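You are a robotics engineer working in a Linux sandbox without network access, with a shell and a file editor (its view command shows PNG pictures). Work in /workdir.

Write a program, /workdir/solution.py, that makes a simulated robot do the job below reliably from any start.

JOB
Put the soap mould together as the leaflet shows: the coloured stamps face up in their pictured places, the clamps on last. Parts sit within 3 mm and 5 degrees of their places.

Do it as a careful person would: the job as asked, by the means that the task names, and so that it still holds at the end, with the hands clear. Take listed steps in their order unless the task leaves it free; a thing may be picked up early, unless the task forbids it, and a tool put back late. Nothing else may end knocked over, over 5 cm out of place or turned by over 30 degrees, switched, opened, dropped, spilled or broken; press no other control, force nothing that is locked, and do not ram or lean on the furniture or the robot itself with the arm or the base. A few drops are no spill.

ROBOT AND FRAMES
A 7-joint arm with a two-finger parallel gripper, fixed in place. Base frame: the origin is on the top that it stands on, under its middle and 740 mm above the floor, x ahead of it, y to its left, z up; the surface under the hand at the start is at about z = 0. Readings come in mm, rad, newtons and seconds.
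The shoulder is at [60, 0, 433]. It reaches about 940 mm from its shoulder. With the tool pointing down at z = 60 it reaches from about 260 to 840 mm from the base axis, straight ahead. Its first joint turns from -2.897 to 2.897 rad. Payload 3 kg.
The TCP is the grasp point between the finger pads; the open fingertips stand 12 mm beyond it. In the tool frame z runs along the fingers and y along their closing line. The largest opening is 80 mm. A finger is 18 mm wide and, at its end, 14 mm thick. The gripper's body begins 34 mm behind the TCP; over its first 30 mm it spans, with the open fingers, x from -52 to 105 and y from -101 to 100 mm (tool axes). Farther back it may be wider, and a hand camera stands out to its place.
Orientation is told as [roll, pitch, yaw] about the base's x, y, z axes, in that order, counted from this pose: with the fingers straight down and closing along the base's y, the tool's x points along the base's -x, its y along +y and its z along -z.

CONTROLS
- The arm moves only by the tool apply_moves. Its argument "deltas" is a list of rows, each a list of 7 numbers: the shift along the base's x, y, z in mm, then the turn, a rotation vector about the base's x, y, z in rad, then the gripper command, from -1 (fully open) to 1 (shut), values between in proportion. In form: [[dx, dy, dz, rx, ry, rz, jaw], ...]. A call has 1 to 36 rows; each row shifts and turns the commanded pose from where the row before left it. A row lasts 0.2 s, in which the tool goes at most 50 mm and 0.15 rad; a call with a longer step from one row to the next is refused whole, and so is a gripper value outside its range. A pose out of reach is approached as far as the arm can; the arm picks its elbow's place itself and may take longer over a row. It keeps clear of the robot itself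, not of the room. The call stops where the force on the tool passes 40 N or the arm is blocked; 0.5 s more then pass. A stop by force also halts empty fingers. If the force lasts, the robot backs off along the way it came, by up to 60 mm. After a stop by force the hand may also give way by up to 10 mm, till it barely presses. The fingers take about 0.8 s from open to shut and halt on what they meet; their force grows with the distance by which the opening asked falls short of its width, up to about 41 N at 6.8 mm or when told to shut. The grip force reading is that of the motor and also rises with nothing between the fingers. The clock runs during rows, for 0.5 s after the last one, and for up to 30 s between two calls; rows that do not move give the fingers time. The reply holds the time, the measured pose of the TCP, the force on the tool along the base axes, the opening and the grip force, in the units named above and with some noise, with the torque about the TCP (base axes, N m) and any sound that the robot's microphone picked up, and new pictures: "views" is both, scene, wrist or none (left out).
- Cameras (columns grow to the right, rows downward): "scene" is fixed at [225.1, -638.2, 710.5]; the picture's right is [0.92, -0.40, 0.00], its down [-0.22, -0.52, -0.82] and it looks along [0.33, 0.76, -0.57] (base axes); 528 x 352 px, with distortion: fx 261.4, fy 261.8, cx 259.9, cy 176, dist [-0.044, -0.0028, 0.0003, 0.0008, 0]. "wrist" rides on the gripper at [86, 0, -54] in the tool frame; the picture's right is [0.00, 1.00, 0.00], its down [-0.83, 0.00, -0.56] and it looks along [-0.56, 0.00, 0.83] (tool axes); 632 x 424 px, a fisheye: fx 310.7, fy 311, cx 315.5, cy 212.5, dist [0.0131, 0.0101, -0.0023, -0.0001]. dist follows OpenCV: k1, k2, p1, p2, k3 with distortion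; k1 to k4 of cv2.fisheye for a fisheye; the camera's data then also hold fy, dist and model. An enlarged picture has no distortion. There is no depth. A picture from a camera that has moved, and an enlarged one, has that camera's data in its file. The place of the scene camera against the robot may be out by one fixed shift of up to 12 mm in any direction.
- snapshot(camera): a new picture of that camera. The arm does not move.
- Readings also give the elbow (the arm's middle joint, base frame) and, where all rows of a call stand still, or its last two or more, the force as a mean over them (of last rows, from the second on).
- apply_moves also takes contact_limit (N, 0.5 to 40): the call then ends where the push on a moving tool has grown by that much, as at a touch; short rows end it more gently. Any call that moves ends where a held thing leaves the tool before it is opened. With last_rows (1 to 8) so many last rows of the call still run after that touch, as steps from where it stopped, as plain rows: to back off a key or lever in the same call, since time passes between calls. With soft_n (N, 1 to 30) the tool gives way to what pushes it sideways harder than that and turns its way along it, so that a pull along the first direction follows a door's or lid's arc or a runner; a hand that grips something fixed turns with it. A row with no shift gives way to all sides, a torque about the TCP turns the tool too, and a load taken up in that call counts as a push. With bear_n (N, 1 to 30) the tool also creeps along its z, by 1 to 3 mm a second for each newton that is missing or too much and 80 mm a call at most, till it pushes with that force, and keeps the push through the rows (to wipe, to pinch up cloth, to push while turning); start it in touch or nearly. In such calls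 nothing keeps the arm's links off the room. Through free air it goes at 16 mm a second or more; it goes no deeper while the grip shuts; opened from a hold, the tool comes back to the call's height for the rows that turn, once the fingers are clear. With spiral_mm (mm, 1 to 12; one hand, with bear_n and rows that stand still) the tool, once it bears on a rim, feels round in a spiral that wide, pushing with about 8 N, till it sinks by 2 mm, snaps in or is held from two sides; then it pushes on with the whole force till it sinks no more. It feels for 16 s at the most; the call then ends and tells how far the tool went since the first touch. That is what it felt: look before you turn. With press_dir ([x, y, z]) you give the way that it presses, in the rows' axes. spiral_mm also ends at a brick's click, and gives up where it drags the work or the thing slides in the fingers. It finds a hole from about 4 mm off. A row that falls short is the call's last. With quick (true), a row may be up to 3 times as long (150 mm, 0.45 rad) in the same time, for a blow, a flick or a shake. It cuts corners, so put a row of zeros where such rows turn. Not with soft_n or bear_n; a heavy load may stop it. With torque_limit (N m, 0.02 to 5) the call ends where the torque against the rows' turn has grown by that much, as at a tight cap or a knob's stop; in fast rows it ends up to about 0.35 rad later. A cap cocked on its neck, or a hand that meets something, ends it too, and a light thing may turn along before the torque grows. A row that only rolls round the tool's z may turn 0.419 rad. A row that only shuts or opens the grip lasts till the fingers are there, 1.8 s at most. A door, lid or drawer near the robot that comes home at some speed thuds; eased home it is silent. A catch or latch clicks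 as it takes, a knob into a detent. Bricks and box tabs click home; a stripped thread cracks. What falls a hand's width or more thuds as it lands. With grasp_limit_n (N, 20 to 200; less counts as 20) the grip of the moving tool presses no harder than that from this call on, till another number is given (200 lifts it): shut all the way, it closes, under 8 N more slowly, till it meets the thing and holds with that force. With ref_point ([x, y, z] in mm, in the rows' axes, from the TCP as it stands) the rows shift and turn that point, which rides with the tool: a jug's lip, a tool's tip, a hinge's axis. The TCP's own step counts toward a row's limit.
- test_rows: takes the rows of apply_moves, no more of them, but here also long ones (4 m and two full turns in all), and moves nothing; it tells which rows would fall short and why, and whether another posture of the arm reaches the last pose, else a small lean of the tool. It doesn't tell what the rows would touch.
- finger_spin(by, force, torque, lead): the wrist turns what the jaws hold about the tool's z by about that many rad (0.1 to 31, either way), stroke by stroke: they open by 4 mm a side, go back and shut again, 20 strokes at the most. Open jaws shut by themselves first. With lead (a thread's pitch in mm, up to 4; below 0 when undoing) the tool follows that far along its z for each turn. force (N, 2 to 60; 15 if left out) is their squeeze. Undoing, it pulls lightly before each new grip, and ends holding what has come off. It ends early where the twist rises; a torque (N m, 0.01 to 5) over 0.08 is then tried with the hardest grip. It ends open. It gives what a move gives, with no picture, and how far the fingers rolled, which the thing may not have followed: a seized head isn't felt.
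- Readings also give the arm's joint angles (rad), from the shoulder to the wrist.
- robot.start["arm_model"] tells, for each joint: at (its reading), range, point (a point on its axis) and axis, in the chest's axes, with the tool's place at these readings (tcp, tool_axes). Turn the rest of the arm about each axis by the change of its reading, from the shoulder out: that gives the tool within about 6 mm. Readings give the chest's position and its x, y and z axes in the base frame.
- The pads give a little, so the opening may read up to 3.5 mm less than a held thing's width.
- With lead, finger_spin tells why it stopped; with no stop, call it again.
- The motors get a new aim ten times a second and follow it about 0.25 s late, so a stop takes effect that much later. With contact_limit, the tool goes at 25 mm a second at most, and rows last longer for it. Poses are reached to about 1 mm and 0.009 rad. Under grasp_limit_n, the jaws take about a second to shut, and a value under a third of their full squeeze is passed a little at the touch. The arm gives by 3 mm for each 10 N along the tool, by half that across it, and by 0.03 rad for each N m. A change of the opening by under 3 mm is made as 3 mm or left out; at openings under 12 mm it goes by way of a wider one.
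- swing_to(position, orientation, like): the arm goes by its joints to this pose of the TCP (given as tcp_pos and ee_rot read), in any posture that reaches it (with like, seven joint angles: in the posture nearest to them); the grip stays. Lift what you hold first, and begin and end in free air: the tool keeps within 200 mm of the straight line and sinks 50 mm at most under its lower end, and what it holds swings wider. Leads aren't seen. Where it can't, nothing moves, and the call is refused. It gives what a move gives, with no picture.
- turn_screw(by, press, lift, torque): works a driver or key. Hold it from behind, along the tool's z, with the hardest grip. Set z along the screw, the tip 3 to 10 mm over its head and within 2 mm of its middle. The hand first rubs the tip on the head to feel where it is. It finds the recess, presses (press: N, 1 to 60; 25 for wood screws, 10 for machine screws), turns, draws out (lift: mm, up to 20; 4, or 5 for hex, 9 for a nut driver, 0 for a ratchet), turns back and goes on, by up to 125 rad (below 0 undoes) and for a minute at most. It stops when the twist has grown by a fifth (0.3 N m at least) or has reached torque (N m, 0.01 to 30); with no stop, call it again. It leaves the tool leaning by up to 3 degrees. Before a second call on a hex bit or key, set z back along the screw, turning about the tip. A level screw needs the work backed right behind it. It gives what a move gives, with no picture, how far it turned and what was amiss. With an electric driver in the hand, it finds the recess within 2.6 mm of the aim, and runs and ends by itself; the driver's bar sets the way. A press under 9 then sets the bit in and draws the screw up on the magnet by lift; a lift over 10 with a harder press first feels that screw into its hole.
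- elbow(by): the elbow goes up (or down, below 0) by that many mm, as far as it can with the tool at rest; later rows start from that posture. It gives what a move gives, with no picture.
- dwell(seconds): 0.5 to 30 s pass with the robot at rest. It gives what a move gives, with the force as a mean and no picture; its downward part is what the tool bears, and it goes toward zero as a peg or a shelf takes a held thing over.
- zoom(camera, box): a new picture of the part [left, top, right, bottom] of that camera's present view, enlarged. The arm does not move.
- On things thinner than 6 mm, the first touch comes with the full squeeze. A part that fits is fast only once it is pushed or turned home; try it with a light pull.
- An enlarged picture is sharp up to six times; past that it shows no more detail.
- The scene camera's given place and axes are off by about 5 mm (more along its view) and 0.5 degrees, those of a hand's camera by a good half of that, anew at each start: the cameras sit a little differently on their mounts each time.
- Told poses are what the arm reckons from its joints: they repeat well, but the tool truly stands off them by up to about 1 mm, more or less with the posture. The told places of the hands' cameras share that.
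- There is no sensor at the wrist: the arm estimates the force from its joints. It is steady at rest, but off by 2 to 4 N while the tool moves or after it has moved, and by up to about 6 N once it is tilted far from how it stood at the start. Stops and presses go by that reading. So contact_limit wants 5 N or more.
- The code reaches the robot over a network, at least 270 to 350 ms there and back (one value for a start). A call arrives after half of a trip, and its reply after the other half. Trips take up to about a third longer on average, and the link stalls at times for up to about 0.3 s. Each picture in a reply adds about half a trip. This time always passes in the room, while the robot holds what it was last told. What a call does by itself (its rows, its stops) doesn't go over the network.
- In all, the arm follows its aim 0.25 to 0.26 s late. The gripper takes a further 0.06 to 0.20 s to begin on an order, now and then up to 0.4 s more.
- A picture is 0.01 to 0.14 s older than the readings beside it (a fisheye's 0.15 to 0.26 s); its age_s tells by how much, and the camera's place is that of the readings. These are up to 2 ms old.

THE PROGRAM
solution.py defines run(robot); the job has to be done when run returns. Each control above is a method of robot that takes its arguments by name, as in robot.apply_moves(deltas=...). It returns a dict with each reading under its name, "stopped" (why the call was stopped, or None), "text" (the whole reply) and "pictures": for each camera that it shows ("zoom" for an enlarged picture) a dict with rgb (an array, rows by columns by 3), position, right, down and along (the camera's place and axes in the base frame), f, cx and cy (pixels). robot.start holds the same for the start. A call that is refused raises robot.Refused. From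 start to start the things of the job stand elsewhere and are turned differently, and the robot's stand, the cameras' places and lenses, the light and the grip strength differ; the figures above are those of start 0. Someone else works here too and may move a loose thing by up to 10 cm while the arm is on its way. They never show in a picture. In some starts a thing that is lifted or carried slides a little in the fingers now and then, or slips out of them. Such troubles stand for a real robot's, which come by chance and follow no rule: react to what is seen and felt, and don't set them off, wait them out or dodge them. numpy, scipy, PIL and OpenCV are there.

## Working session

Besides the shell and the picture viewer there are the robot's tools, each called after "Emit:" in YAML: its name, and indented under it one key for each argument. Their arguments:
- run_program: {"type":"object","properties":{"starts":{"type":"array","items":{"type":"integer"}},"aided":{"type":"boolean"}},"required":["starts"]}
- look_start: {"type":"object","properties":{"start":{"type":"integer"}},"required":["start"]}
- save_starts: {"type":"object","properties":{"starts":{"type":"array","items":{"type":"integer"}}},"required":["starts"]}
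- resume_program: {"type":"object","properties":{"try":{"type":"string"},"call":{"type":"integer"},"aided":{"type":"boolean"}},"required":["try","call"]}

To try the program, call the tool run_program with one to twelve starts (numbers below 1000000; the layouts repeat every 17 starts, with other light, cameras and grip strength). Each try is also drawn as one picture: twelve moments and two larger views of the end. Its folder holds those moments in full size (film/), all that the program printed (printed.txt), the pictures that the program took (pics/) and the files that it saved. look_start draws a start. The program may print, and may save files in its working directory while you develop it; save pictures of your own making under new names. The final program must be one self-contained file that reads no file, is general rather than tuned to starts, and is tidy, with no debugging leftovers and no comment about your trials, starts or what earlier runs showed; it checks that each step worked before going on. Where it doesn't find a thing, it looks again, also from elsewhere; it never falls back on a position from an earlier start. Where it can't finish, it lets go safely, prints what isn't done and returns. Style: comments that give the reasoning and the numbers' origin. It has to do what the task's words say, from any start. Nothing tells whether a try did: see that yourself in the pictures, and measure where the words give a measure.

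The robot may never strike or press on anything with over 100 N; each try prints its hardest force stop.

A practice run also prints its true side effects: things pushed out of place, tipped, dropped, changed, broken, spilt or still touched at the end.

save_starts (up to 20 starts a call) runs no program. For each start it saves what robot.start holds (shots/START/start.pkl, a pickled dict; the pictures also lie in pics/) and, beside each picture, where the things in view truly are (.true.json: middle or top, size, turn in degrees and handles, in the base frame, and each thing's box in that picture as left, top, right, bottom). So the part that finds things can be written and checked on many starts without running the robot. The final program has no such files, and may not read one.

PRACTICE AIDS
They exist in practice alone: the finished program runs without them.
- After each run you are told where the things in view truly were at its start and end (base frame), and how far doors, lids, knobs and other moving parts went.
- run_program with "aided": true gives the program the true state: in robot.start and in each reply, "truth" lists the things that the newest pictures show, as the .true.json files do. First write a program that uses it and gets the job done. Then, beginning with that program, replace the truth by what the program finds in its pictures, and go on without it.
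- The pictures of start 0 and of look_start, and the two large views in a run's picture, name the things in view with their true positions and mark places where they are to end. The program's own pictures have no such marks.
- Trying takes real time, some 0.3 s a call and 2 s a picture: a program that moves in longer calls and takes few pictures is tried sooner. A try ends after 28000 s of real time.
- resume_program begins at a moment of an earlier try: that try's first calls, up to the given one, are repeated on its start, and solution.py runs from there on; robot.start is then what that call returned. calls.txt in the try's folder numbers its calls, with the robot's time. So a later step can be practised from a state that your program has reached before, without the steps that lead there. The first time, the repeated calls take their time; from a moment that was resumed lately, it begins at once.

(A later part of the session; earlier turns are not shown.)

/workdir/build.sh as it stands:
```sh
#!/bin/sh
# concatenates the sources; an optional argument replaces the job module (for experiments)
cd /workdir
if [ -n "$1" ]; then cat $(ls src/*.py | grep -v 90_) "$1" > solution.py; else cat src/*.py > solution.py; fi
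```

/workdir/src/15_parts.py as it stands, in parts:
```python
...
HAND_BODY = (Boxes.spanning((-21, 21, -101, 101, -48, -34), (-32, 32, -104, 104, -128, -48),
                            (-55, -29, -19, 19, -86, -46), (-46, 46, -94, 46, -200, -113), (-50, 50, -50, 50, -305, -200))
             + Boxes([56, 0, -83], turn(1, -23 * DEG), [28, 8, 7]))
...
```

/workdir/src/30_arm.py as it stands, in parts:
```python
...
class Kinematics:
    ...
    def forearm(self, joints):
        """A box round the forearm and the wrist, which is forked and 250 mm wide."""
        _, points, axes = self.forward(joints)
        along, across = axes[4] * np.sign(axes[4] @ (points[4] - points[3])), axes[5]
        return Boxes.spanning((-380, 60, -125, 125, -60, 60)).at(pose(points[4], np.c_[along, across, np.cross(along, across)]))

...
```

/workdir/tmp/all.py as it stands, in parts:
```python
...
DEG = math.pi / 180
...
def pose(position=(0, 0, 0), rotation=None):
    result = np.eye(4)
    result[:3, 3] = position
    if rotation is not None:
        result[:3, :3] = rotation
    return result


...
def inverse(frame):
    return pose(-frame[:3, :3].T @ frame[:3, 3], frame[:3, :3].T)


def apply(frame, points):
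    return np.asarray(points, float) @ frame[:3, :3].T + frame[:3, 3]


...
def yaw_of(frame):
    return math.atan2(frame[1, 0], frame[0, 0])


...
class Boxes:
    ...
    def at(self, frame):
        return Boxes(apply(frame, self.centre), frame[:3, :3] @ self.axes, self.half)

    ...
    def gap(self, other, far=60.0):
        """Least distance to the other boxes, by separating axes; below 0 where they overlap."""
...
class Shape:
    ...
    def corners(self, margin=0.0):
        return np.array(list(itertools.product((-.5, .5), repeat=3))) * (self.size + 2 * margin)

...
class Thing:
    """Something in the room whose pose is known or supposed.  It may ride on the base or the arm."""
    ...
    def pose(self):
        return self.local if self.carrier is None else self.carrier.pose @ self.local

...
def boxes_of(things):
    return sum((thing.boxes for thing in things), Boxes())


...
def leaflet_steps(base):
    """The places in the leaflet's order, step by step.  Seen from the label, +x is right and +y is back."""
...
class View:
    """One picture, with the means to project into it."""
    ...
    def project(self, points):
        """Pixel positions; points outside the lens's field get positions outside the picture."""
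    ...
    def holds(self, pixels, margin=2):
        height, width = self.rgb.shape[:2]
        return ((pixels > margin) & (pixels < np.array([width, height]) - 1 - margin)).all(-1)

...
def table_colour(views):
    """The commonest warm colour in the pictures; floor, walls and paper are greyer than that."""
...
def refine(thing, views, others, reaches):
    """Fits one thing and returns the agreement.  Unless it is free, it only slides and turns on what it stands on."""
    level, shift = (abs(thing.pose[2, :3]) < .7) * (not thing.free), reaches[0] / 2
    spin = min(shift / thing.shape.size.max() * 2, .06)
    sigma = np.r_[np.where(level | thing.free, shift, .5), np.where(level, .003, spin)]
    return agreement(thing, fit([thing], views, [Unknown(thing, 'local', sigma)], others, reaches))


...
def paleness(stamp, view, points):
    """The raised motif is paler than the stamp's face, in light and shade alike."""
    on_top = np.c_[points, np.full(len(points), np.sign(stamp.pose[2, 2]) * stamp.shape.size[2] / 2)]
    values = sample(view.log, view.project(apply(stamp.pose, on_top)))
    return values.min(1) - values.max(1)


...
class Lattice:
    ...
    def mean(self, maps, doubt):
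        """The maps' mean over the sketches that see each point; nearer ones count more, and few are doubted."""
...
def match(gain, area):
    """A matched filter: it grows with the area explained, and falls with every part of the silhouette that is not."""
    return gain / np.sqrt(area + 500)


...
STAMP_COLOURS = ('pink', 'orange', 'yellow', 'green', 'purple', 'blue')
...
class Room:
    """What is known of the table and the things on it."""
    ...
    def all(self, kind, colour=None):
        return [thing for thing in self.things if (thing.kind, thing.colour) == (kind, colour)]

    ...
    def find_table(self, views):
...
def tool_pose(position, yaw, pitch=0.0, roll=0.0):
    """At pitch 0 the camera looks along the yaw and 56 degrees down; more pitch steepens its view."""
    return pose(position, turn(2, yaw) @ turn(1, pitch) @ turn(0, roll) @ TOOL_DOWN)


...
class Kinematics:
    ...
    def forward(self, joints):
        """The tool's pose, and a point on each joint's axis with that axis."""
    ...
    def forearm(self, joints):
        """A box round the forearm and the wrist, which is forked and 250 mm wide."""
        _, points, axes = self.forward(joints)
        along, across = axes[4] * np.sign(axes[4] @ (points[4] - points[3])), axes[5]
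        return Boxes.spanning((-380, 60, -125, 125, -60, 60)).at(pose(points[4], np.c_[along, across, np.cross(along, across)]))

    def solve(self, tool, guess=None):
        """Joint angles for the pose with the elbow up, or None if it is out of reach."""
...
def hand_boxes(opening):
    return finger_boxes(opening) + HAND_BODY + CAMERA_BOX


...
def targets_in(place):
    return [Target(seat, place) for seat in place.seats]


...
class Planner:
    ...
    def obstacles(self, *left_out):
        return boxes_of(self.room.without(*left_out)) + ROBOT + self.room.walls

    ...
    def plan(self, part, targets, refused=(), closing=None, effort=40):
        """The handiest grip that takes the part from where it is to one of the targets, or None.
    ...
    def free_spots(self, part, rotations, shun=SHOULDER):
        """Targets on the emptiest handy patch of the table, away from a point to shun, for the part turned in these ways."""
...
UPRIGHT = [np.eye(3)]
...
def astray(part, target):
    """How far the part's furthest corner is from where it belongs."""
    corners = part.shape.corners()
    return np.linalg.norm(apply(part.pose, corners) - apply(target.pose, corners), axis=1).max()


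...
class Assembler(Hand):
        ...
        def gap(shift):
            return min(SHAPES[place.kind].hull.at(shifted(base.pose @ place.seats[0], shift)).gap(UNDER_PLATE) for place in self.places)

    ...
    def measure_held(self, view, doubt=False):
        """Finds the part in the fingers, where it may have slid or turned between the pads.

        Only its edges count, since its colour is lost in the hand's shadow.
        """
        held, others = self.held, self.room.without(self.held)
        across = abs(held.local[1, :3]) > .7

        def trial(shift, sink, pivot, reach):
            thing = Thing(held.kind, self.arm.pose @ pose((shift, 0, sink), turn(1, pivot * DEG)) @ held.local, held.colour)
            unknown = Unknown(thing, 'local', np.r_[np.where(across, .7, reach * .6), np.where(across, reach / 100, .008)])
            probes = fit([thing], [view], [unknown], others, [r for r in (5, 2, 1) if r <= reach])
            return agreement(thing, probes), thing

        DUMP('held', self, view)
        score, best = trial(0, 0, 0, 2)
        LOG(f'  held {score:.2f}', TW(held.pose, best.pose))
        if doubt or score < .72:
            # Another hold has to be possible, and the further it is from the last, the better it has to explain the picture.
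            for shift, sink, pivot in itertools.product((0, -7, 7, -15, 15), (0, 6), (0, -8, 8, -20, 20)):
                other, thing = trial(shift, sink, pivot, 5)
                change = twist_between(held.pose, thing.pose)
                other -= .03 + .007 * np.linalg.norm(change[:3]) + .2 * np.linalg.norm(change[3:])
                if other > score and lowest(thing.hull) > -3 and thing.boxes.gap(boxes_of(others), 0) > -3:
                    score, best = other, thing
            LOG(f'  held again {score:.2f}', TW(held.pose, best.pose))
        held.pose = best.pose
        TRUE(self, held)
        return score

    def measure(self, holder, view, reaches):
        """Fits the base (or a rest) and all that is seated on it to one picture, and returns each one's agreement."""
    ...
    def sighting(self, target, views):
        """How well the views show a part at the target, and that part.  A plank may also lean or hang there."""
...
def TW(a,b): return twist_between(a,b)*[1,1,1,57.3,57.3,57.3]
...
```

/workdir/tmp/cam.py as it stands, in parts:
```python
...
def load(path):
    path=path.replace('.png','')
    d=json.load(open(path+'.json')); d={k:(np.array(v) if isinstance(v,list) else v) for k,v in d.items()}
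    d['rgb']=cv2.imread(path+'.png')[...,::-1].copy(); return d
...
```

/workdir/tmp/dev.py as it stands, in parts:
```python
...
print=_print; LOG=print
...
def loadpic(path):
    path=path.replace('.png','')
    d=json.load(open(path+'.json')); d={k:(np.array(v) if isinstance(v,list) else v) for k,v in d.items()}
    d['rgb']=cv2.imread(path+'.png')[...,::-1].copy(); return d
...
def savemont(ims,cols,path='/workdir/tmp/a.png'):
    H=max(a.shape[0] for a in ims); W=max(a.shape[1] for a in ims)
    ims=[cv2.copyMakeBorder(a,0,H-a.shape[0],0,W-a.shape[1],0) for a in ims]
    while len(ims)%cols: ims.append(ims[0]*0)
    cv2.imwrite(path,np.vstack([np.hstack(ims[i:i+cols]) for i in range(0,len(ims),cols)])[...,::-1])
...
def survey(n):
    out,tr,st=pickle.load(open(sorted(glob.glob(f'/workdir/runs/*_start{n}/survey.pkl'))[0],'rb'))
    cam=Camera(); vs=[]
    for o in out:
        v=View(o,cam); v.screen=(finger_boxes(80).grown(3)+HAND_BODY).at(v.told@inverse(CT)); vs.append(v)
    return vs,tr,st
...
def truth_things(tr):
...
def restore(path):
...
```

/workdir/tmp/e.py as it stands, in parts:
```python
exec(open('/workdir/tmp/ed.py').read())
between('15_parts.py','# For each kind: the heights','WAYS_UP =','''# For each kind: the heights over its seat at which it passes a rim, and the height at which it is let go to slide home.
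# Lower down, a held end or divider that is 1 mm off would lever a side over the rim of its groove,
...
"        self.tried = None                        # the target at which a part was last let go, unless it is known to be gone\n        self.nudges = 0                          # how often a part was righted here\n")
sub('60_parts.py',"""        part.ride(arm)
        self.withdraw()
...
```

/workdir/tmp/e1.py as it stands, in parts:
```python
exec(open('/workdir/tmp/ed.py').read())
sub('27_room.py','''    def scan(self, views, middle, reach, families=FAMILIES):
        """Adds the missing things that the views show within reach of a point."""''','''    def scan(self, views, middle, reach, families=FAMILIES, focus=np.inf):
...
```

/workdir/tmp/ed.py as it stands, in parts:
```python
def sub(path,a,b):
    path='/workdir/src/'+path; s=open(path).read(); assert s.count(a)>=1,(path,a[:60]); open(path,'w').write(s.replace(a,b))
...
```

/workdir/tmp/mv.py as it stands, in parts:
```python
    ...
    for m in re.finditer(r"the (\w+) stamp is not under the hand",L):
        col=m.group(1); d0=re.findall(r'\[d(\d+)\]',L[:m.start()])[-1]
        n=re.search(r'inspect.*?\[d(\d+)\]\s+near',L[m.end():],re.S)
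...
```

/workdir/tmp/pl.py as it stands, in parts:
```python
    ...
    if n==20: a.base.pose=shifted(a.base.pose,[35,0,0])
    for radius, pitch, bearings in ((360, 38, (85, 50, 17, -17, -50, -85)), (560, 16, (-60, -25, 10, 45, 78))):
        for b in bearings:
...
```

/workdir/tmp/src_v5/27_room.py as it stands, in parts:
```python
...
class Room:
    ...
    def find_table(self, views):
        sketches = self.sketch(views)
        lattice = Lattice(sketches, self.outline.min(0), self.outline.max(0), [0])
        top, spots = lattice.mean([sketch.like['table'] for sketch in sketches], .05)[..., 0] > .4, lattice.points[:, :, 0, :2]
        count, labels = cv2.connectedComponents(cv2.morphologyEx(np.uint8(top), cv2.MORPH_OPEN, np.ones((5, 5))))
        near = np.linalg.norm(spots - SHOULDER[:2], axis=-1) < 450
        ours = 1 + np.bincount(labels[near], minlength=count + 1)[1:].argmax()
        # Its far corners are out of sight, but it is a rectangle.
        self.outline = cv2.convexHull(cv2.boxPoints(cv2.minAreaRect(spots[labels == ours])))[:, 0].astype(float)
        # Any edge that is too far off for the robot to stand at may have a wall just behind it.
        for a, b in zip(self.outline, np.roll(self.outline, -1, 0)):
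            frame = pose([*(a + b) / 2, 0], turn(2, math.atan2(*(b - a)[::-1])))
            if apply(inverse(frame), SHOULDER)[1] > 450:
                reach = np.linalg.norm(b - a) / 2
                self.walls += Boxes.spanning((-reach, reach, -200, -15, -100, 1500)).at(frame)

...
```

View /workdir/tmp/a.png

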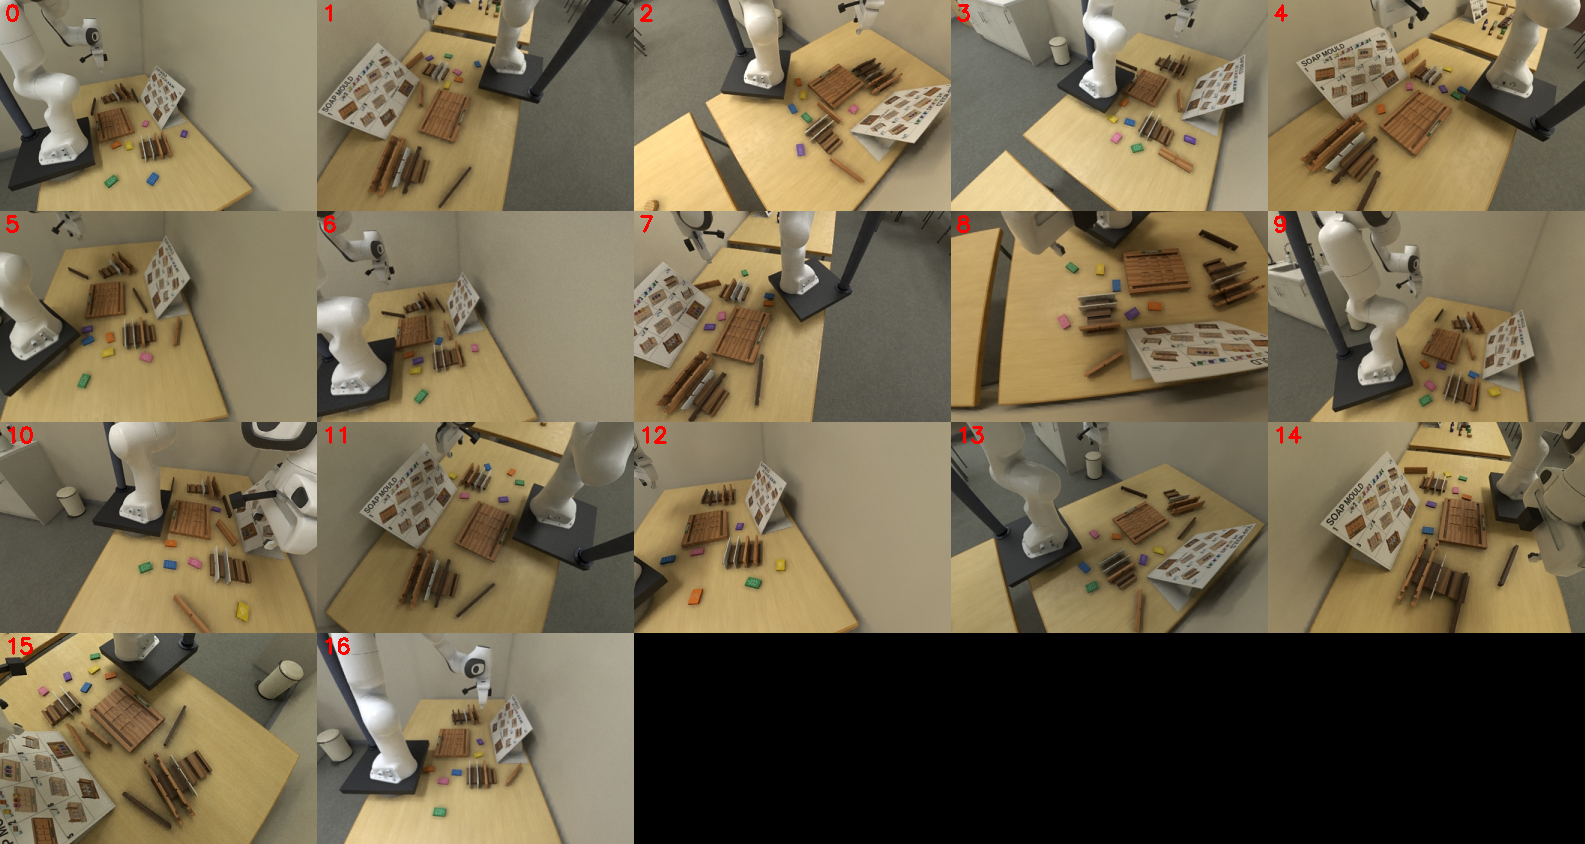

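```bash
cd /workdir && cat > tmp/t5.py <<'E'
exec(open('/workdir/tmp/dev.py').read())
LOG=lambda *a:None
a,_=restore('runs/034_start120/d37')
print(a.arm.model.forward(np.array([0,.4,0,2,0,.8,0]))[2][5])
for n in (26,28):
    vs,tr,st=survey(n); vs[0].camera.table=table_colour(vs); R=a.room=a.planner.room=Room(); R.find_table(vs); R.things=truth_things(tr)
    a.base=R.all('base')[0]; a.places=[p for s in leaflet_steps(a.base) for p in s]
    part=R.all('stamp','yellow')[0]; P=a.planner
    print(P.plan(part,targets_in(a.places[2])), P.plan(part,P.free_spots(part,UPRIGHT)))
    for yaw in (0,90,180,-90):
        tool=tool_pose(part.pose[:3,3]+[0,0,10],yaw_of(part.pose)+yaw*DEG); j=a.arm.model.solve(tool)
        H=hand_boxes(60).at(tool)
        print(yaw,j is not None and a.arm.model.forearm(j).gap(boxes_of(R.all('leaflet'))+R.walls,60),[round(float(H[k:k+1].gap(P.obstacles(part),60))) for k in range(len(H))])
for f in sorted(glob.glob('runs/03[46]_*/d1.pkl')):
    o=pickle.load(open(f,'rb'))['outline']; print(int(f[14:17])%17,np.linalg.norm(o-np.roll(o,1,0),axis=1)[:2].round(),end='; ')
E
python3 tmp/t5.py
```

```text
[0. 1. 0.]
None None
0 60 [60, 60, 60, 7, 7, 6, -18, -21, 2, -5, 26, 29, 9]
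90 60 [15, 12, 7, 36, 31, 26, -26, -30, -3, -37, 26, 60, 60]
180 False [7, 7, 6, 60, 60, 60, -18, -21, 35, -5, 26, -6, -29]
-90 60 [36, 31, 26, 15, 12, 7, -26, -30, 60, -5, 26, 13, 9]
None None
0 24.05445092720001 [28, 22, 16, 60, 60, 58, -26, -23, 31, -16, 28, 60, 48]
90 24.152223844810493 [30, 24, 18, 60, 60, 60, -2, 12, 60, 32, 28, 6, -14]
180 24.106239247339204 [60, 60, 58, 28, 22, 16, -26, -23, 58, 32, 28, 29, 9]
-90 24.008473070868007 [60, 60, 60, 30, 24, 18, -2, 12, 17, 32, 28, 60, 60]
0 [1410.  900.]; 1 [ 894. 1398.]; 2 [1404.  904.]; 4 [1392.  900.]; 5 [1404.  904.]; 6 [1392.  894.]; 3 [1392.  894.]; 8 [1429.  917.]; 9 [1404.  904.]; 10 [1405.  896.]; 11 [ 894. 1392.]; 12 [1409.  899.]; 
```

```bash
cd /workdir && for r in 036_start130 036_start128; do grep -A12 "^.*yellow stamp t=" runs/$r/log.txt | grep -E "plan|borrow|!!|inspect" | cut -c1-130; done; python3 - <<'E'
exec(open('/workdir/tmp/ed.py').read())
sub('30_arm.py','''which is forked and 250 mm wide."""''','''which bulges by 135 mm to one side."""''')
sub('30_arm.py','(-380, 60, -125, 125, -60, 60)','(-380, 60, -60, 135, -60, 60)')
sub('15_parts.py','(-50, 50, -50, 50, -305, -200)','(-45, 45, -45, 45, -295, -200)')
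sub('27_room.py','''SHOULDER)[1] > 450:''','''SHOULDER)[1] > 590:''')
sub('27_room.py','''        # Any edge that is too far off for the robot to stand at may have a wall just behind it.''','''        # A robot needs some 600 mm round it; any edge that is further off may have a wall just behind it.''')
sub('60_parts.py','(560, 16, (-60','(530, 16, (-60')
E
sed -i 's/(560, 16/(530, 16/' tmp/pl.py; python3 tmp/pl.py 26 28 20 30
```

```text
  inspect 0.76 [630.9 -49.5   4.8] up [-0. -0.  1.] [  -0.1    0.6   -0.6    0.9    0.8 -179.9]
[d18]  inspect 0.68 [538.3 -89.8  28.5] up [-0.  0.  1.] [-0.1  0.9  0.3  0.1  0.1  0.1]
  borrow end 1.8 [-1.   0.  26.4] [ 358.9 -356.2   23. ]
[d24]  inspect 0.75 [ 527.6 -282.8    4.8] up [0. 0. 1.] [  2.    0.5   0.6   0.4   0.3 179. ]
  plan 8.8 aside [  0.  -13.9  14.5] lean 40 bite 6
[d27]  inspect 0.82 [ 256.  -421.1    4.7] up [0. 0. 1.] [-1.2  0.2 -0.8  0.2 -0.1 -0.2]
  plan 3.2 seat [ 0.   0.  11.5] lean 0 bite 6
9 6s [109 -85 260], [-109   85  260], orange >3, yellow NONE, blue >3, side >1
11 5s [-132  -47  260], [ 52 137 260], pink >3, yellow NONE, blue >4
3 11s [ 57 -57 320], [-103   95  260], orange >3, yellow >3, purple >3, end >1, end >>1
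13 4s [114 -73 260], [-114   73  260], pink >3, side >1, side >1, long divider >1, clamp >2
```

```bash
cd /workdir && ./build.sh && python3 -c "import solution"
```

```text
(no output)
```

Emit:
run_program:
  starts: [132,133,134,135,139,145]
  aided: true

```text
start 132: the program ran to its end; ended at 1189 s after 587 calls; force stops 0; side effects: none; picture: runs/042_start132/film.png
truly, at the start (base frame, mm): pink soap stamp middle [261.0, -51.0, 6.0], turned 9.0 degrees; orange soap stamp middle [358.0, -139.0, 6.0], turned -129.0 degrees; yellow soap stamp middle [495.0, -343.0, 6.0], turned 38.0 degrees; green soap stamp middle [97.0, -300.0, 6.0], turned 79.0 degrees; purple soap stamp middle [388.0, -334.0, 6.0], turned -55.0 degrees; blue soap stamp middle [113.0, -197.0, 6.0], turned 14.0 degrees; dark mould clamp middle [696.0, 100.0, 14.0], turned -65.0 degrees; dark mould clamp middle [750.0, -337.0, 14.0], turned -170.0 degrees; long divider middle [903.0, -147.0, 29.0], turned 165.0 degrees; mould side middle [890.0, -193.0, 33.0], turned 165.0 degrees; mould side middle [878.0, -240.0, 33.0], turned -15.0 degrees; short divider middle [252.0, -243.0, 29.0], turned 178.0 degrees; short divider middle [250.0, -285.0, 29.0], turned 178.0 degrees; mould end middle [249.0, -327.0, 29.0], turned 178.0 degrees; mould end middle [208.0, -494.0, 23.0], turned -137.0 degrees; leaflet middle [554.0, -497.0, 133.0], turned -178.0 degrees
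truly, at the end (base frame, mm): pink soap stamp middle [606.0, -176.0, 26.0], turned 0.0 degrees; orange soap stamp middle [550.0, -176.0, 26.0], turned 180.0 degrees; yellow soap stamp middle [494.0, -176.0, 26.0], turned 180.0 degrees; green soap stamp middle [606.0, -100.0, 26.0], turned 180.0 degrees; purple soap stamp middle [550.0, -100.0, 26.0], turned -180.0 degrees; blue soap stamp middle [494.0, -100.0, 26.0], turned 0.0 degrees; dark mould clamp middle [659.0, -138.0, 62.0], turned -90.0 degrees; dark mould clamp middle [441.0, -137.0, 62.0], turned 90.0 degrees; long divider middle [550.0, -138.0, 47.0], turned 180.0 degrees; mould side middle [550.0, -58.0, 43.0], turned 180.0 degrees; mould side middle [550.0, -218.0, 43.0], turned 0.0 degrees; short divider middle [522.0, -137.0, 47.0], turned -90.0 degrees; short divider middle [578.0, -137.0, 47.0], turned -90.0 degrees; mould end middle [462.0, -137.0, 47.0], turned -90.0 degrees; mould end middle [638.0, -138.0, 47.0], turned 90.0 degrees; soap mould base middle [550.0, -134.0, 12.0], turned 180.0 degrees
The mould is together.

start 133: the program ran to its end; ended at 1202 s after 580 calls; force stops 0; side effects: none; picture: runs/042_start133/film.png
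truly, at the start (base frame, mm): pink soap stamp middle [332.0, -37.0, 6.0], turned -177.0 degrees; orange soap stamp middle [264.0, 11.0, 6.0], turned -103.0 degrees; yellow soap stamp middle [396.0, -196.0, 6.0], turned -150.0 degrees; green soap stamp middle [289.0, -171.0, 6.0], turned -104.0 degrees; purple soap stamp middle [461.0, 111.0, 6.0], turned 79.0 degrees; blue soap stamp middle [449.0, 289.0, 6.0], turned -87.0 degrees; dark mould clamp middle [87.0, 396.0, 14.0], turned 63.0 degrees; dark mould clamp middle [290.0, 572.0, 20.0], turned -101.0 degrees; long divider middle [374.0, 502.0, 29.0], turned -101.0 degrees; mould side middle [421.0, 493.0, 33.0], turned -101.0 degrees; mould side middle [468.0, 483.0, 33.0], turned 79.0 degrees; short divider middle [410.0, -60.0, 29.0], turned -94.0 degrees; short divider middle [452.0, -63.0, 29.0], turned -94.0 degrees; mould end middle [494.0, -66.0, 29.0], turned -94.0 degrees; mould end middle [614.0, -174.0, 23.0], turned -169.0 degrees; slotted rest middle [374.0, 502.0, 10.0], turned -101.0 degrees
truly, at the end (base frame, mm): pink soap stamp middle [326.0, 256.0, 26.0], turned -90.0 degrees; orange soap stamp middle [326.0, 200.0, 26.0], turned 90.0 degrees; yellow soap stamp middle [326.0, 144.0, 26.0], turned -90.0 degrees; green soap stamp middle [250.0, 256.0, 26.0], turned -90.0 degrees; purple soap stamp middle [250.0, 200.0, 26.0], turned -90.0 degrees; blue soap stamp middle [250.0, 144.0, 26.0], turned 90.0 degrees; dark mould clamp middle [287.0, 91.0, 62.0], turned 0.0 degrees; dark mould clamp middle [288.0, 309.0, 62.0], turned 0.0 degrees; long divider middle [288.0, 200.0, 47.0], turned -90.0 degrees; mould side middle [208.0, 200.0, 43.0], turned -90.0 degrees; mould side middle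 [368.0, 200.0, 43.0], turned 90.0 degrees; short divider middle [288.0, 172.0, 47.0], turned 0.0 degrees; short divider middle [288.0, 228.0, 47.0], turned 0.0 degrees; mould end middle [287.0, 112.0, 47.0], turned 0.0 degrees; mould end middle [288.0, 288.0, 47.0], turned 180.0 degrees; soap mould base middle [284.0, 200.0, 12.0], turned -90.0 degrees
long divider: the long divider is not where it was
The mould is together.

start 134: the program ran to its end; ended at 1031 s after 534 calls; force stops 0; side effects: none; picture: runs/042_start134/film.png
truly, at the start (base frame, mm): pink soap stamp middle [487.0, -234.0, 6.0], turned -176.0 degrees; orange soap stamp middle [183.0, -43.0, 6.0], turned -120.0 degrees; yellow soap stamp middle [217.0, -142.0, 6.0], turned -91.0 degrees; green soap stamp middle [152.0, -221.0, 6.0], turned -122.0 degrees; purple soap stamp middle [345.0, -215.0, 6.0], turned 161.0 degrees; blue soap stamp middle [318.0, -77.0, 6.0], turned -68.0 degrees; dark mould clamp middle [168.0, 394.0, 14.0], turned -165.0 degrees; dark mould clamp middle [496.0, 537.0, 14.0], turned 101.0 degrees; long divider middle [313.0, 552.0, 29.0], turned -105.0 degrees; mould side middle [360.0, 540.0, 33.0], turned -105.0 degrees; mould side middle [406.0, 528.0, 33.0], turned 75.0 degrees; short divider middle [411.0, -61.0, 29.0], turned -92.0 degrees; short divider middle [453.0, -63.0, 29.0], turned -92.0 degrees; mould end middle [438.0, 176.0, 23.0], turned -84.0 degrees; mould end middle [506.0, 135.0, 23.0], turned -97.0 degrees; leaflet middle [657.0, 233.0, 133.0], turned -93.0 degrees
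truly, at the end (base frame, mm): pink soap stamp middle [326.0, 256.0, 26.0], turned -89.0 degrees; orange soap stamp middle [326.0, 200.0, 26.0], turned 90.0 degrees; yellow soap stamp middle [326.0, 144.0, 26.0], turned -90.0 degrees; green soap stamp middle [250.0, 256.0, 26.0], turned -90.0 degrees; purple soap stamp middle [250.0, 200.0, 26.0], turned -90.0 degrees; blue soap stamp middle [250.0, 144.0, 26.0], turned -90.0 degrees; dark mould clamp middle [288.0, 91.0, 62.0], turned 0.0 degrees; dark mould clamp middle [288.0, 309.0, 62.0], turned -180.0 degrees; long divider middle [288.0, 200.0, 47.0], turned -90.0 degrees; mould side middle [208.0, 200.0, 43.0], turned -90.0 degrees; mould side middle [368.0, 200.0, 43.0], turned 90.0 degrees; short divider middle [288.0, 228.0, 47.0], turned 0.0 degrees; short divider middle [288.0, 172.0, 47.0], turned 0.0 degrees; mould end middle [287.0, 288.0, 47.0], turned 180.0 degrees; mould end middle [288.0, 112.0, 47.0], turned 0.0 degrees; soap mould base middle [284.0, 200.0, 12.0], turned -90.0 degrees
pink stamp: the pink stamp is not under the hand
pink stamp: the pink stamp is not where it was
The mould is together.

start 135: the program ran to its end; ended at 994 s after 504 calls; force stops 0; side effects: none; picture: runs/042_start135/film.png
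truly, at the start (base frame, mm): pink soap stamp middle [256.0, -15.0, 6.0], turned -97.0 degrees; orange soap stamp middle [165.0, 66.0, 6.0], turned -80.0 degrees; yellow soap stamp middle [455.0, 178.0, 6.0], turned 114.0 degrees; green soap stamp middle [260.0, -182.0, 6.0], turned -95.0 degrees; purple soap stamp middle [474.0, 305.0, 6.0], turned -161.0 degrees; blue soap stamp middle [326.0, 42.0, 6.0], turned -96.0 degrees; dark mould clamp middle [268.0, 614.0, 20.0], turned -81.0 degrees; dark mould clamp middle [315.0, 622.0, 20.0], turned -81.0 degrees; long divider middle [362.0, 629.0, 29.0], turned -81.0 degrees; mould side middle [410.0, 637.0, 33.0], turned -81.0 degrees; mould side middle [457.0, 645.0, 33.0], turned 99.0 degrees; short divider middle [400.0, 15.0, 29.0], turned -90.0 degrees; short divider middle [442.0, 15.0, 29.0], turned -90.0 degrees; mould end middle [484.0, 15.0, 29.0], turned -90.0 degrees; mould end middle [645.0, 13.0, 23.0], turned 50.0 degrees; slotted rest middle [463.0, 15.0, 10.0], turned -90.0 degrees
truly, at the end (base frame, mm): pink soap stamp middle [326.0, 356.0, 26.0], turned -90.0 degrees; orange soap stamp middle [326.0, 300.0, 26.0], turned -90.0 degrees; yellow soap stamp middle [326.0, 244.0, 26.0], turned -90.0 degrees; green soap stamp middle [250.0, 356.0, 26.0], turned -90.0 degrees; purple soap stamp middle [250.0, 300.0, 26.0], turned -90.0 degrees; blue soap stamp middle [250.0, 244.0, 26.0], turned -90.0 degrees; dark mould clamp middle [288.0, 409.0, 62.0], turned 0.0 degrees; dark mould clamp middle [288.0, 191.0, 62.0], turned 0.0 degrees; long divider middle [288.0, 300.0, 47.0], turned -90.0 degrees; mould side middle [208.0, 300.0, 43.0], turned -90.0 degrees; mould side middle [368.0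, 300.0, 43.0], turned 90.0 degrees; short divider middle [288.0, 272.0, 47.0], turned -180.0 degrees; short divider middle [288.0, 328.0, 47.0], turned 0.0 degrees; mould end middle [288.0, 212.0, 47.0], turned 0.0 degrees; mould end middle [288.0, 388.0, 47.0], turned 180.0 degrees; soap mould base middle [285.0, 300.0, 12.0], turned -90.0 degrees
The mould is together.

start 139: the program ran to its end; ended at 1418 s after 684 calls; force stops 0; side effects: none; picture: runs/042_start139/film.png
truly, at the start (base frame, mm): pink soap stamp middle [257.0, -184.0, 6.0], turned -4.0 degrees; orange soap stamp middle [175.0, 43.0, 6.0], turned 176.0 degrees; yellow soap stamp middle [177.0, -99.0, 6.0], turned 85.0 degrees; green soap stamp middle [371.0, -175.0, 6.0], turned -42.0 degrees; purple soap stamp middle [581.0, 15.0, 6.0], turned 99.0 degrees; blue soap stamp middle [270.0, -64.0, 6.0], turned -78.0 degrees; dark mould clamp middle [-6.0, 369.0, 14.0], turned -1.0 degrees; dark mould clamp middle [248.0, 567.0, 20.0], turned -90.0 degrees; long divider middle [296.0, 567.0, 29.0], turned -90.0 degrees; mould side middle [344.0, 566.0, 33.0], turned -90.0 degrees; mould side middle [392.0, 566.0, 33.0], turned 90.0 degrees; short divider middle [350.0, -35.0, 29.0], turned -90.0 degrees; short divider middle [392.0, -35.0, 29.0], turned -90.0 degrees; mould end middle [454.0, 236.0, 23.0], turned -69.0 degrees; mould end middle [549.0, -125.0, 6.0], turned -2.0 degrees; leaflet middle [605.0, 326.0, 133.0], turned -90.0 degrees
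truly, at the end (base frame, mm): pink soap stamp middle [313.0, 300.0, 26.0], turned 87.0 degrees; orange soap stamp middle [311.0, 245.0, 26.0], turned 87.0 degrees; yellow soap stamp middle [308.0, 189.0, 26.0], turned -92.0 degrees; green soap stamp middle [237.0, 304.0, 26.0], turned -92.0 degrees; purple soap stamp middle [234.0, 248.0, 26.0], turned -93.0 degrees; blue soap stamp middle [232.0, 193.0, 26.0], turned 87.0 degrees; dark mould clamp middle [277.0, 355.0, 62.0], turned -3.0 degrees; dark mould clamp middle [267.0, 137.0, 62.0], turned -3.0 degrees; long divider middle [272.0, 247.0, 47.0], turned -93.0 degrees; mould side middle [192.0, 250.0, 43.0], turned -93.0 degrees; mould side middle [352.0, 243.0, 43.0], turned 87.0 degrees; short divider middle [271.0, 219.0, 47.0], turned -3.0 degrees; short divider middle [273.0, 275.0, 47.0], turned -3.0 degrees; mould end middle [276.0, 335.0, 47.0], turned 177.0 degrees; mould end middle [268.0, 159.0, 47.0], turned -3.0 degrees; soap mould base middle [269.0, 247.0, 12.0], turned -93.0 degrees
orange stamp: the orange stamp slipped out
yellow stamp: the yellow stamp is not under the hand
long divider: the long divider is not where it was
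The mould is together.

start 145: the program ran to its end; ended at 1174 s after 569 calls; force stops 0; side effects: none; picture: runs/042_start145/film.png
truly, at the start (base frame, mm): pink soap stamp middle [238.0, -127.0, 6.0], turned -153.0 degrees; orange soap stamp middle [263.0, 12.0, 6.0], turned -167.0 degrees; yellow soap stamp middle [527.0, -283.0, 6.0], turned -101.0 degrees; green soap stamp middle [188.0, -187.0, 6.0], turned -82.0 degrees; purple soap stamp middle [350.0, -39.0, 6.0], turned -132.0 degrees; blue soap stamp middle [492.0, -161.0, 6.0], turned 37.0 degrees; dark mould clamp middle [588.0, 461.0, 14.0], turned -137.0 degrees; dark mould clamp middle [689.0, 270.0, 20.0], turned -110.0 degrees; long divider middle [734.0, 254.0, 29.0], turned -110.0 degrees; mould side middle [779.0, 237.0, 33.0], turned -110.0 degrees; mould side middle [824.0, 220.0, 33.0], turned 70.0 degrees; short divider middle [329.0, -166.0, 29.0], turned -135.0 degrees; short divider middle [359.0, -196.0, 29.0], turned -135.0 degrees; mould end middle [584.0, 2.0, 23.0], turned 68.0 degrees; mould end middle [418.0, -255.0, 29.0], turned -135.0 degrees; slotted rest middle [373.0, -211.0, 10.0], turned -135.0 degrees
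truly, at the end (base frame, mm): pink soap stamp middle [517.0, 127.0, 26.0], turned -135.0 degrees; orange soap stamp middle [478.0, 88.0, 26.0], turned -135.0 degrees; yellow soap stamp middle [438.0, 48.0, 26.0], turned -135.0 degrees; green soap stamp middle [464.0, 181.0, 26.0], turned -135.0 degrees; purple soap stamp middle [424.0, 141.0, 26.0], turned -135.0 degrees; blue soap stamp middle [385.0, 102.0, 26.0], turned 45.0 degrees; dark mould clamp middle [528.0, 192.0, 62.0], turned 135.0 degrees; dark mould clamp middle [373.0, 38.0, 62.0], turned -45.0 degrees; long divider middle [451.0, 114.0, 47.0], turned -135.0 degrees; mould side middle [394.0, 171.0, 43.0], turned -135.0 degrees; mould side middle [507.0, 58.0, 43.0], turned 45.0 degrees; short divider middle [471.0, 135.0, 47.0], turned -45.0 degrees; short divider middle [431.0, 95.0, 47.0], turned -45.0 degrees; mould end middle [389.0, 53.0, 47.0], turned -45.0 degrees; mould end middle [513.0, 177.0, 47.0], turned 135.0 degrees; soap mould base middle [449.0, 117.0, 12.0], turned -135.0 degrees
The mould is together.
```

```bash
cd /workdir
cp -r src tmp/src_v6; ls runs/042_start132/pics | grep zoom | head -4; cat > tmp/t6.py <<'E'
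exec(open('/workdir/tmp/dev.py').read())
import re
LOG=lambda *a:None
acc={c:[] for c in STAMP_COLOURS}
G=np.stack(np.meshgrid(np.arange(-28,28.1,.25),np.arange(-18,18.1,.25)),-1)
T0={}
for n in range(17,34):
    T0[n%17]=[t for t in truth_things(pickle.load(open(sorted(glob.glob(f'/workdir/runs/*_start{n}/survey.pkl'))[0],'rb'))[1]) if t.colour]
for run in sorted(glob.glob('runs/04[2]_start*')+glob.glob('runs/036_start*')):
    a,_=restore(run+'/d1'); n=int(run.split('start')[1])%17
    for f in sorted(glob.glob(run+'/pics/*_zoom.png')):
        v=View(loadpic(f),a.camera)
        for t in T0[n]:
            s=Thing('stamp',t.pose,t.colour)
            if v.holds(v.project(apply(s.pose,s.shape.corners()))).all() and refine(s,[v],[],(3,1.5,.8))>.6 and astray(s,t)<5:
                p=paleness(s,v,G.reshape(-1,2)).reshape(G.shape[:2]); acc[t.colour].append((p-np.median(p))/p[20:-20,20:-20].std())
ims=[]
for c in ('pink','orange','blue'):
    m=np.mean(acc[c],0); r=m[::-1,::-1]; k=(slice(16,-16),)*2
    print(c,len(acc[c]),'self-rot corr',np.corrcoef(m[k].ravel(),r[k].ravel())[0,1].round(2),'each',[round(float(np.corrcoef(x[k].ravel(),m[k].ravel())[0,1]-np.corrcoef(x[k].ravel(),r[k].ravel())[0,1]),2) for x in acc[c]])
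    ims+=[cv2.resize(cv2.cvtColor(np.uint8(np.clip(z*50+90,0,255)),cv2.COLOR_GRAY2RGB),None,fx=1.5,fy=1.5) for z in (m,m-r)]
pickle.dump(acc,open('tmp/motifs.pkl','wb')); savemont(ims,2)
E
python3 tmp/t6.py
```

```text
047_zoom.json
047_zoom.png
074_zoom.json
074_zoom.png
pink 12 self-rot corr 1.0 each [-0.0, 0.0, 0.0, -0.0, 0.0, 0.0, 0.0, 0.01, 0.01, 0.01, -0.0, 0.01]
orange 12 self-rot corr 0.96 each [0.13, -0.0, 0.07, -0.0, -0.0, -0.01, 0.02, 0.03, 0.05, 0.04, 0.07, 0.08]
blue 12 self-rot corr 1.0 each [0.01, -0.01, -0.01, 0.01, 0.0, -0.01, 0.0, 0.01, 0.01, 0.01, 0.01, -0.0]
```

View /workdir/tmp/a.png

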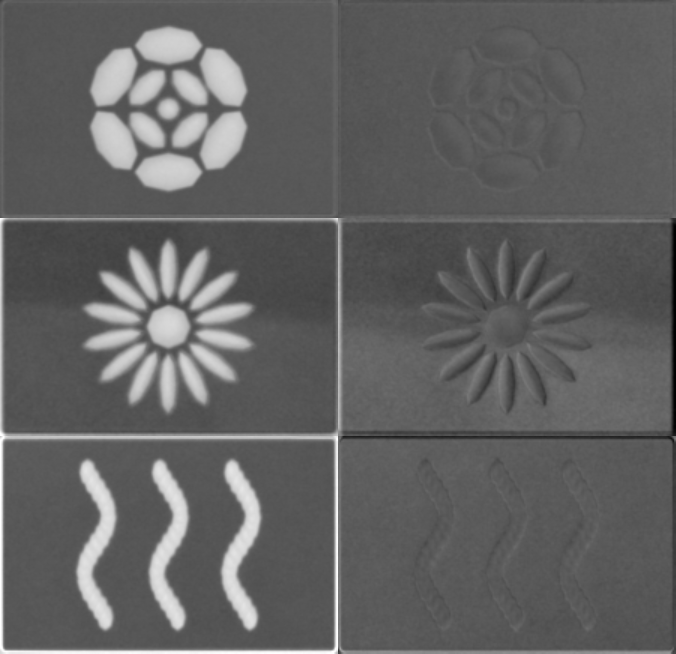

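```bash
cd /workdir && cat > tmp/an.py <<'E'
# an.py RUN.. : near misses in the logs
import sys,re,glob
for r in sys.argv[1:]:
  for f in sorted(glob.glob(f'/workdir/runs/{r}*/log.txt')):
    o=[]; cur=''; d=''
    for l in open(f):
        m=re.findall(r'\[d(\d+)\]',l); d=m[-1] if m else d
        l=re.sub(r'\[[dm]\d+\]','',l).strip(); l=re.sub(r'\s+',' ',l)
        if ' t=' in l: cur=l.split(' t=')[0].replace(' stamp','').replace(' divider','D'); continue
        s=None
        if l.startswith('try') and not l.startswith('try (0.8') and '/inf' in l: s=l[:l.index(')')+1].replace(' ','')
        elif l.startswith(('right','refused','gone','borrow')): s=' '.join(l.split()[:2])
        elif l.startswith('!!') and 'together' not in l: s='!'+l.split(': ')[-1][-22:]
        elif l.startswith('STOP'): s=l[:70]
        elif l.startswith('locate') and float(l.split()[1])<.5: s=l[:11]
        elif l.startswith('sight'):
            m=re.match(r'sight (\D+) ([\d.]+) ([\d.]+)',l)
            if float(m[2])<.57 or float(m[3])>2.2: s=f'sight {m[1]} {m[2]} {m[3]}'
        elif l.startswith('held again'): s=l[:15]
        if s: o.append(f'{cur}/d{d} {s}')
    print(f.split('/')[-2],'; '.join(o))
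E
python3 tmp/an.py 042
```

```text
042_start132 blue/d41 held again 0.84; blue/d41 try(1.3,0,0); side/d45 gone long; side/d47 held again 0.71; side/d55 gone long; end/d77 held again 0.71
042_start133 orange/d13 held again 0.78; blue/d39 gone long; end/d63 gone short; end/d78 sight side 0.66 8.0; end/d78 right side; longD/d82 !er is not where it was
042_start134 pink/d3 ! is not under the hand; pink/d4 !mp is not where it was; yellow/d25 held again 0.77; end/d71 held again 0.72; clamp/d108 refused 7
042_start135 orange/d10 held again 0.87; purple/d30 gone side; blue/d36 gone long; side/d50 gone clamp; end/d57 gone short; end/d72 sight end 0.56 2.2
042_start139 /d2 borrow end; orange/d13 STOP stopped in row 6: the held thing left the tool; the commanded pos; orange/d13 !ange stamp slipped out; yellow/d25 ! is not under the hand; side/d61 gone long; end/d82 refused 7; longD/d95 !er is not where it was
042_start145 yellow/d18 borrow end; side/d50 gone long; side/d56 held again 0.67
```

```bash
cd /workdir && awk '/\[d63\]/,/\[d80\]/' runs/042_start133/log.txt | grep -v "sight.*stamp" | sed 's/  */ /g' | cut -c1-130
```

```text
[d63] gone short divider [451.9 -62.5 31.5]
 inspect 0.71 [ 614.2 -173.5 22.3] up [ 0. -0. 1.] [-0.4 0.8 -0.9 0.1 -0. -0.1]
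 true-est [0.3 0.5 0.7] tilt 0 est 0.2
 plan 1.3 seat [ 1. 0. 16.4] lean 10 bite 20
[d64] near 0.74 [-0.4 0.2 -0. -0. -0. -0. ]
 width 12.0
[d65] held 0.82 [ 0.1 0. 0.9 0. 0.2 -0.1]
 true-est [0.3 0.2 0.1] tilt 0 est 0.5
[m39] locate 0.81 0 0 [-0.1 0.1 -0. -0. -0.1 -0.1]
[d66] held 0.83 [ 0.4 -0.2 0. -0.1 0. 0. ]
 true-est [-0.4 -0.8 0.3] tilt 0 est 0.1
[m40] try (0.8, 0, 0) base 0.80 above 53.0/inf beside 0.4 [ 0.2 0.4 52.9 -0.1 0.1 0. ] None [-1.3 1.1 -1. ]
[d67] held 0.84 [-0.3 -0.1 -0.6 -0.1 0.2 0.1]
 true-est [-0.1 0.1 -0. ] tilt 0 est 0.0
[m41] try (0.8, 0, 0) base 0.82 above 38.6/42.2 beside 0.5 [-0.1 0.5 38.5 -0. -0.1 -0.1] None [ 0.6 0.4 -0.8]
[d68] held 0.86 [ 0.5 0.1 0.5 0. -0.1 -0.1]
 true-est [-0.1 -0.6 0. ] tilt 0 est 0.1
[m42] try (0.8, 0, 0) base 0.84 above 15.3/19.5 beside 0.4 [-0.1 0.1 14.9 0.1 -0.2 -0.1] None [-0.3 0.2 -1.1]
[d69][m43] sight end 0.88 0.8 
end t=720
[d70][d71] inspect 0.74 [493.6 -66. 29.2] up [-0. 0. 1.] [ 0. -0.2 -0.4 0.2 179.8 0.5]
 true-est [-0. 0.4 -0.2] tilt 0 est 0.1
 plan 2.1 seat [ 1. 0. 26.4] lean 10 bite 10
[d72] near 0.79 [ 0.4 0.2 -0.4 0. 0.1 -0.1]
 width 11.6
[d73] held 0.76 [-0.1 0.3 -0.2 -0.6 0.1 0.3]
 true-est [-0.2 0.8 0.1] tilt 1 est 0.6
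[m44] locate 0.73 0 0 [-0.2 -1. 0.1 0. 0.2 0. ]
[d74] held 0.79 [ 0.1 -0.3 0.2 -0. -0.6 -0. ]
 true-est [0.6 0.7 0.4] tilt 0 est 0.7
[m45] try (0.8, 0, 0) base 0.83 above 54.1/inf beside 0.8 [-1.1 -0.1 53. 0. -0.8 -0. ] None [-0.7 0.1 -1.3]
[d75] held 0.83 [-0. 0. 0.2 -0. 0.1 0.2]
 true-est [ 0.5 0.7 -0.2] tilt 0 est 0.3
[m46] try (0.8, 0, 0) base 0.84 above 38.8/42.2 beside 0.5 [-0.2 -0.2 38.5 -0.2 0.2 -0.1] None [-1. 1. -2.2]
[d76] held 0.79 [-0.1 0.4 -0. -0.2 0.2 -0.1]
 true-est [-0.1 0. -0.2] tilt 0 est 0.5
[m47] try (0.8, 0, 0) base 0.85 above 15.8/19.5 beside 0.7 [-0.5 0.1 15.4 -0.3 0.3 -0.2] None [-0.3 0.4 -2. ]
[d77][m48] sight end 0.84 0.4 
[m49] locate 0.74 0 0 [ 0.1 -0. -0.2 0. -0.1 -0.1]
[m50] locate 0.73 0 0 [ 0.3 0.1 0.3 0.1 0.3 -0. ]
 sight side 0.69 0.6 
 sight side 0.66 8.0 [-0.3 -3.6 0.8 8.9 -0.2 0. ]
 sight end 0.71 0.6 
 sight end 0.70 0.7 
 right side [-121.4 0. 12.1] 20
[d79] near 0.79 [-0.3 0.2 0.2 -0. 0. 0.1]
 width 12.0
side t=818
[m51] locate 0.74 0 0 [-0. 0.1 -0.5 0. -0.2 0.2]
[m52] locate 0.66 0 0 [ 0.2 -0.1 0.6 0. 0.2 -0.1]
```

```bash
cd /workdir && cat > tmp/t7.py <<'E'
exec(open('/workdir/tmp/dev.py').read())
LOG=lambda *a:None
for d in sys.argv[2:]:
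    a,v=restore(f'runs/{sys.argv[1]}/d{d}'); a.measure(a.base,v[0],(3,1.5)); o=[]
    for p in a.places[6:8]:
        s,t=a.sighting(p.tried,v[:1]); o.append(f'{s:.2f} lean {TW(p.tried.pose,t.pose)[3]:.1f} at {apply(inverse(a.arm.pose),t.pose[:3,3]).round()}')
    print(d,a.tag,o, a.held and TW(min(targets_in([p for p in a.places if not p.part][0]),key=lambda t:astray(a.held,t)).pose,a.held.pose))
E
python3 tmp/t7.py 042_start133 66 67 68 69 73 74 75 76 77
```

```text
66 held ['0.75 lean -0.3 at [-67. -88.  85.]', '0.77 lean 0.2 at [ 91. -88.  58.]'] [-0.13  0.65 52.89  0.01  0.06 -0.01]
67 held ['0.77 lean -0.2 at [-70. -87.  71.]', '0.75 lean -0.0 at [ 88. -88.  45.]'] [ 0.22  0.54 39.06  0.11 -0.29 -0.14]
68 held ['0.74 lean -0.1 at [-73. -88.  47.]', '0.77 lean 0.4 at [ 84. -88.  22.]'] [-0.52 -0.02 14.39  0.09 -0.15 -0.06]
69 confirm ['0.72 lean -0.2 at [-64. -87. 105.]', '0.76 lean 0.7 at [ 93. -88.  79.]'] None
73 held ['0.71 lean -0.1 at [ 38. -58. 128.]', '0.70 lean -0.0 at [-119.  -57.  155.]'] [ 63.62  29.68 102.45  -0.07  -0.28  -0.23]
74 held ['0.80 lean 0.1 at [ 93. -86.  69.]', '0.71 lean 0.2 at [-64. -87.  97.]'] [-1.13  0.18 52.76  0.05 -0.17  0.01]
75 held ['0.76 lean 0.5 at [ 90. -87.  53.]', '0.69 lean 0.3 at [-67. -87.  83.]'] [-0.13 -0.19 38.26 -0.13  0.14 -0.28]
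76 held ['0.69 lean 0.5 at [ 86. -88.  30.]', '0.67 lean 0.7 at [-71. -87.  60.]'] [-0.47 -0.3  15.41 -0.1   0.07 -0.1 ]
77 confirm ['0.82 lean 0.3 at [ 97. -87.  88.]', '0.63 lean 8.6 at [-63. -86. 118.]'] None
```

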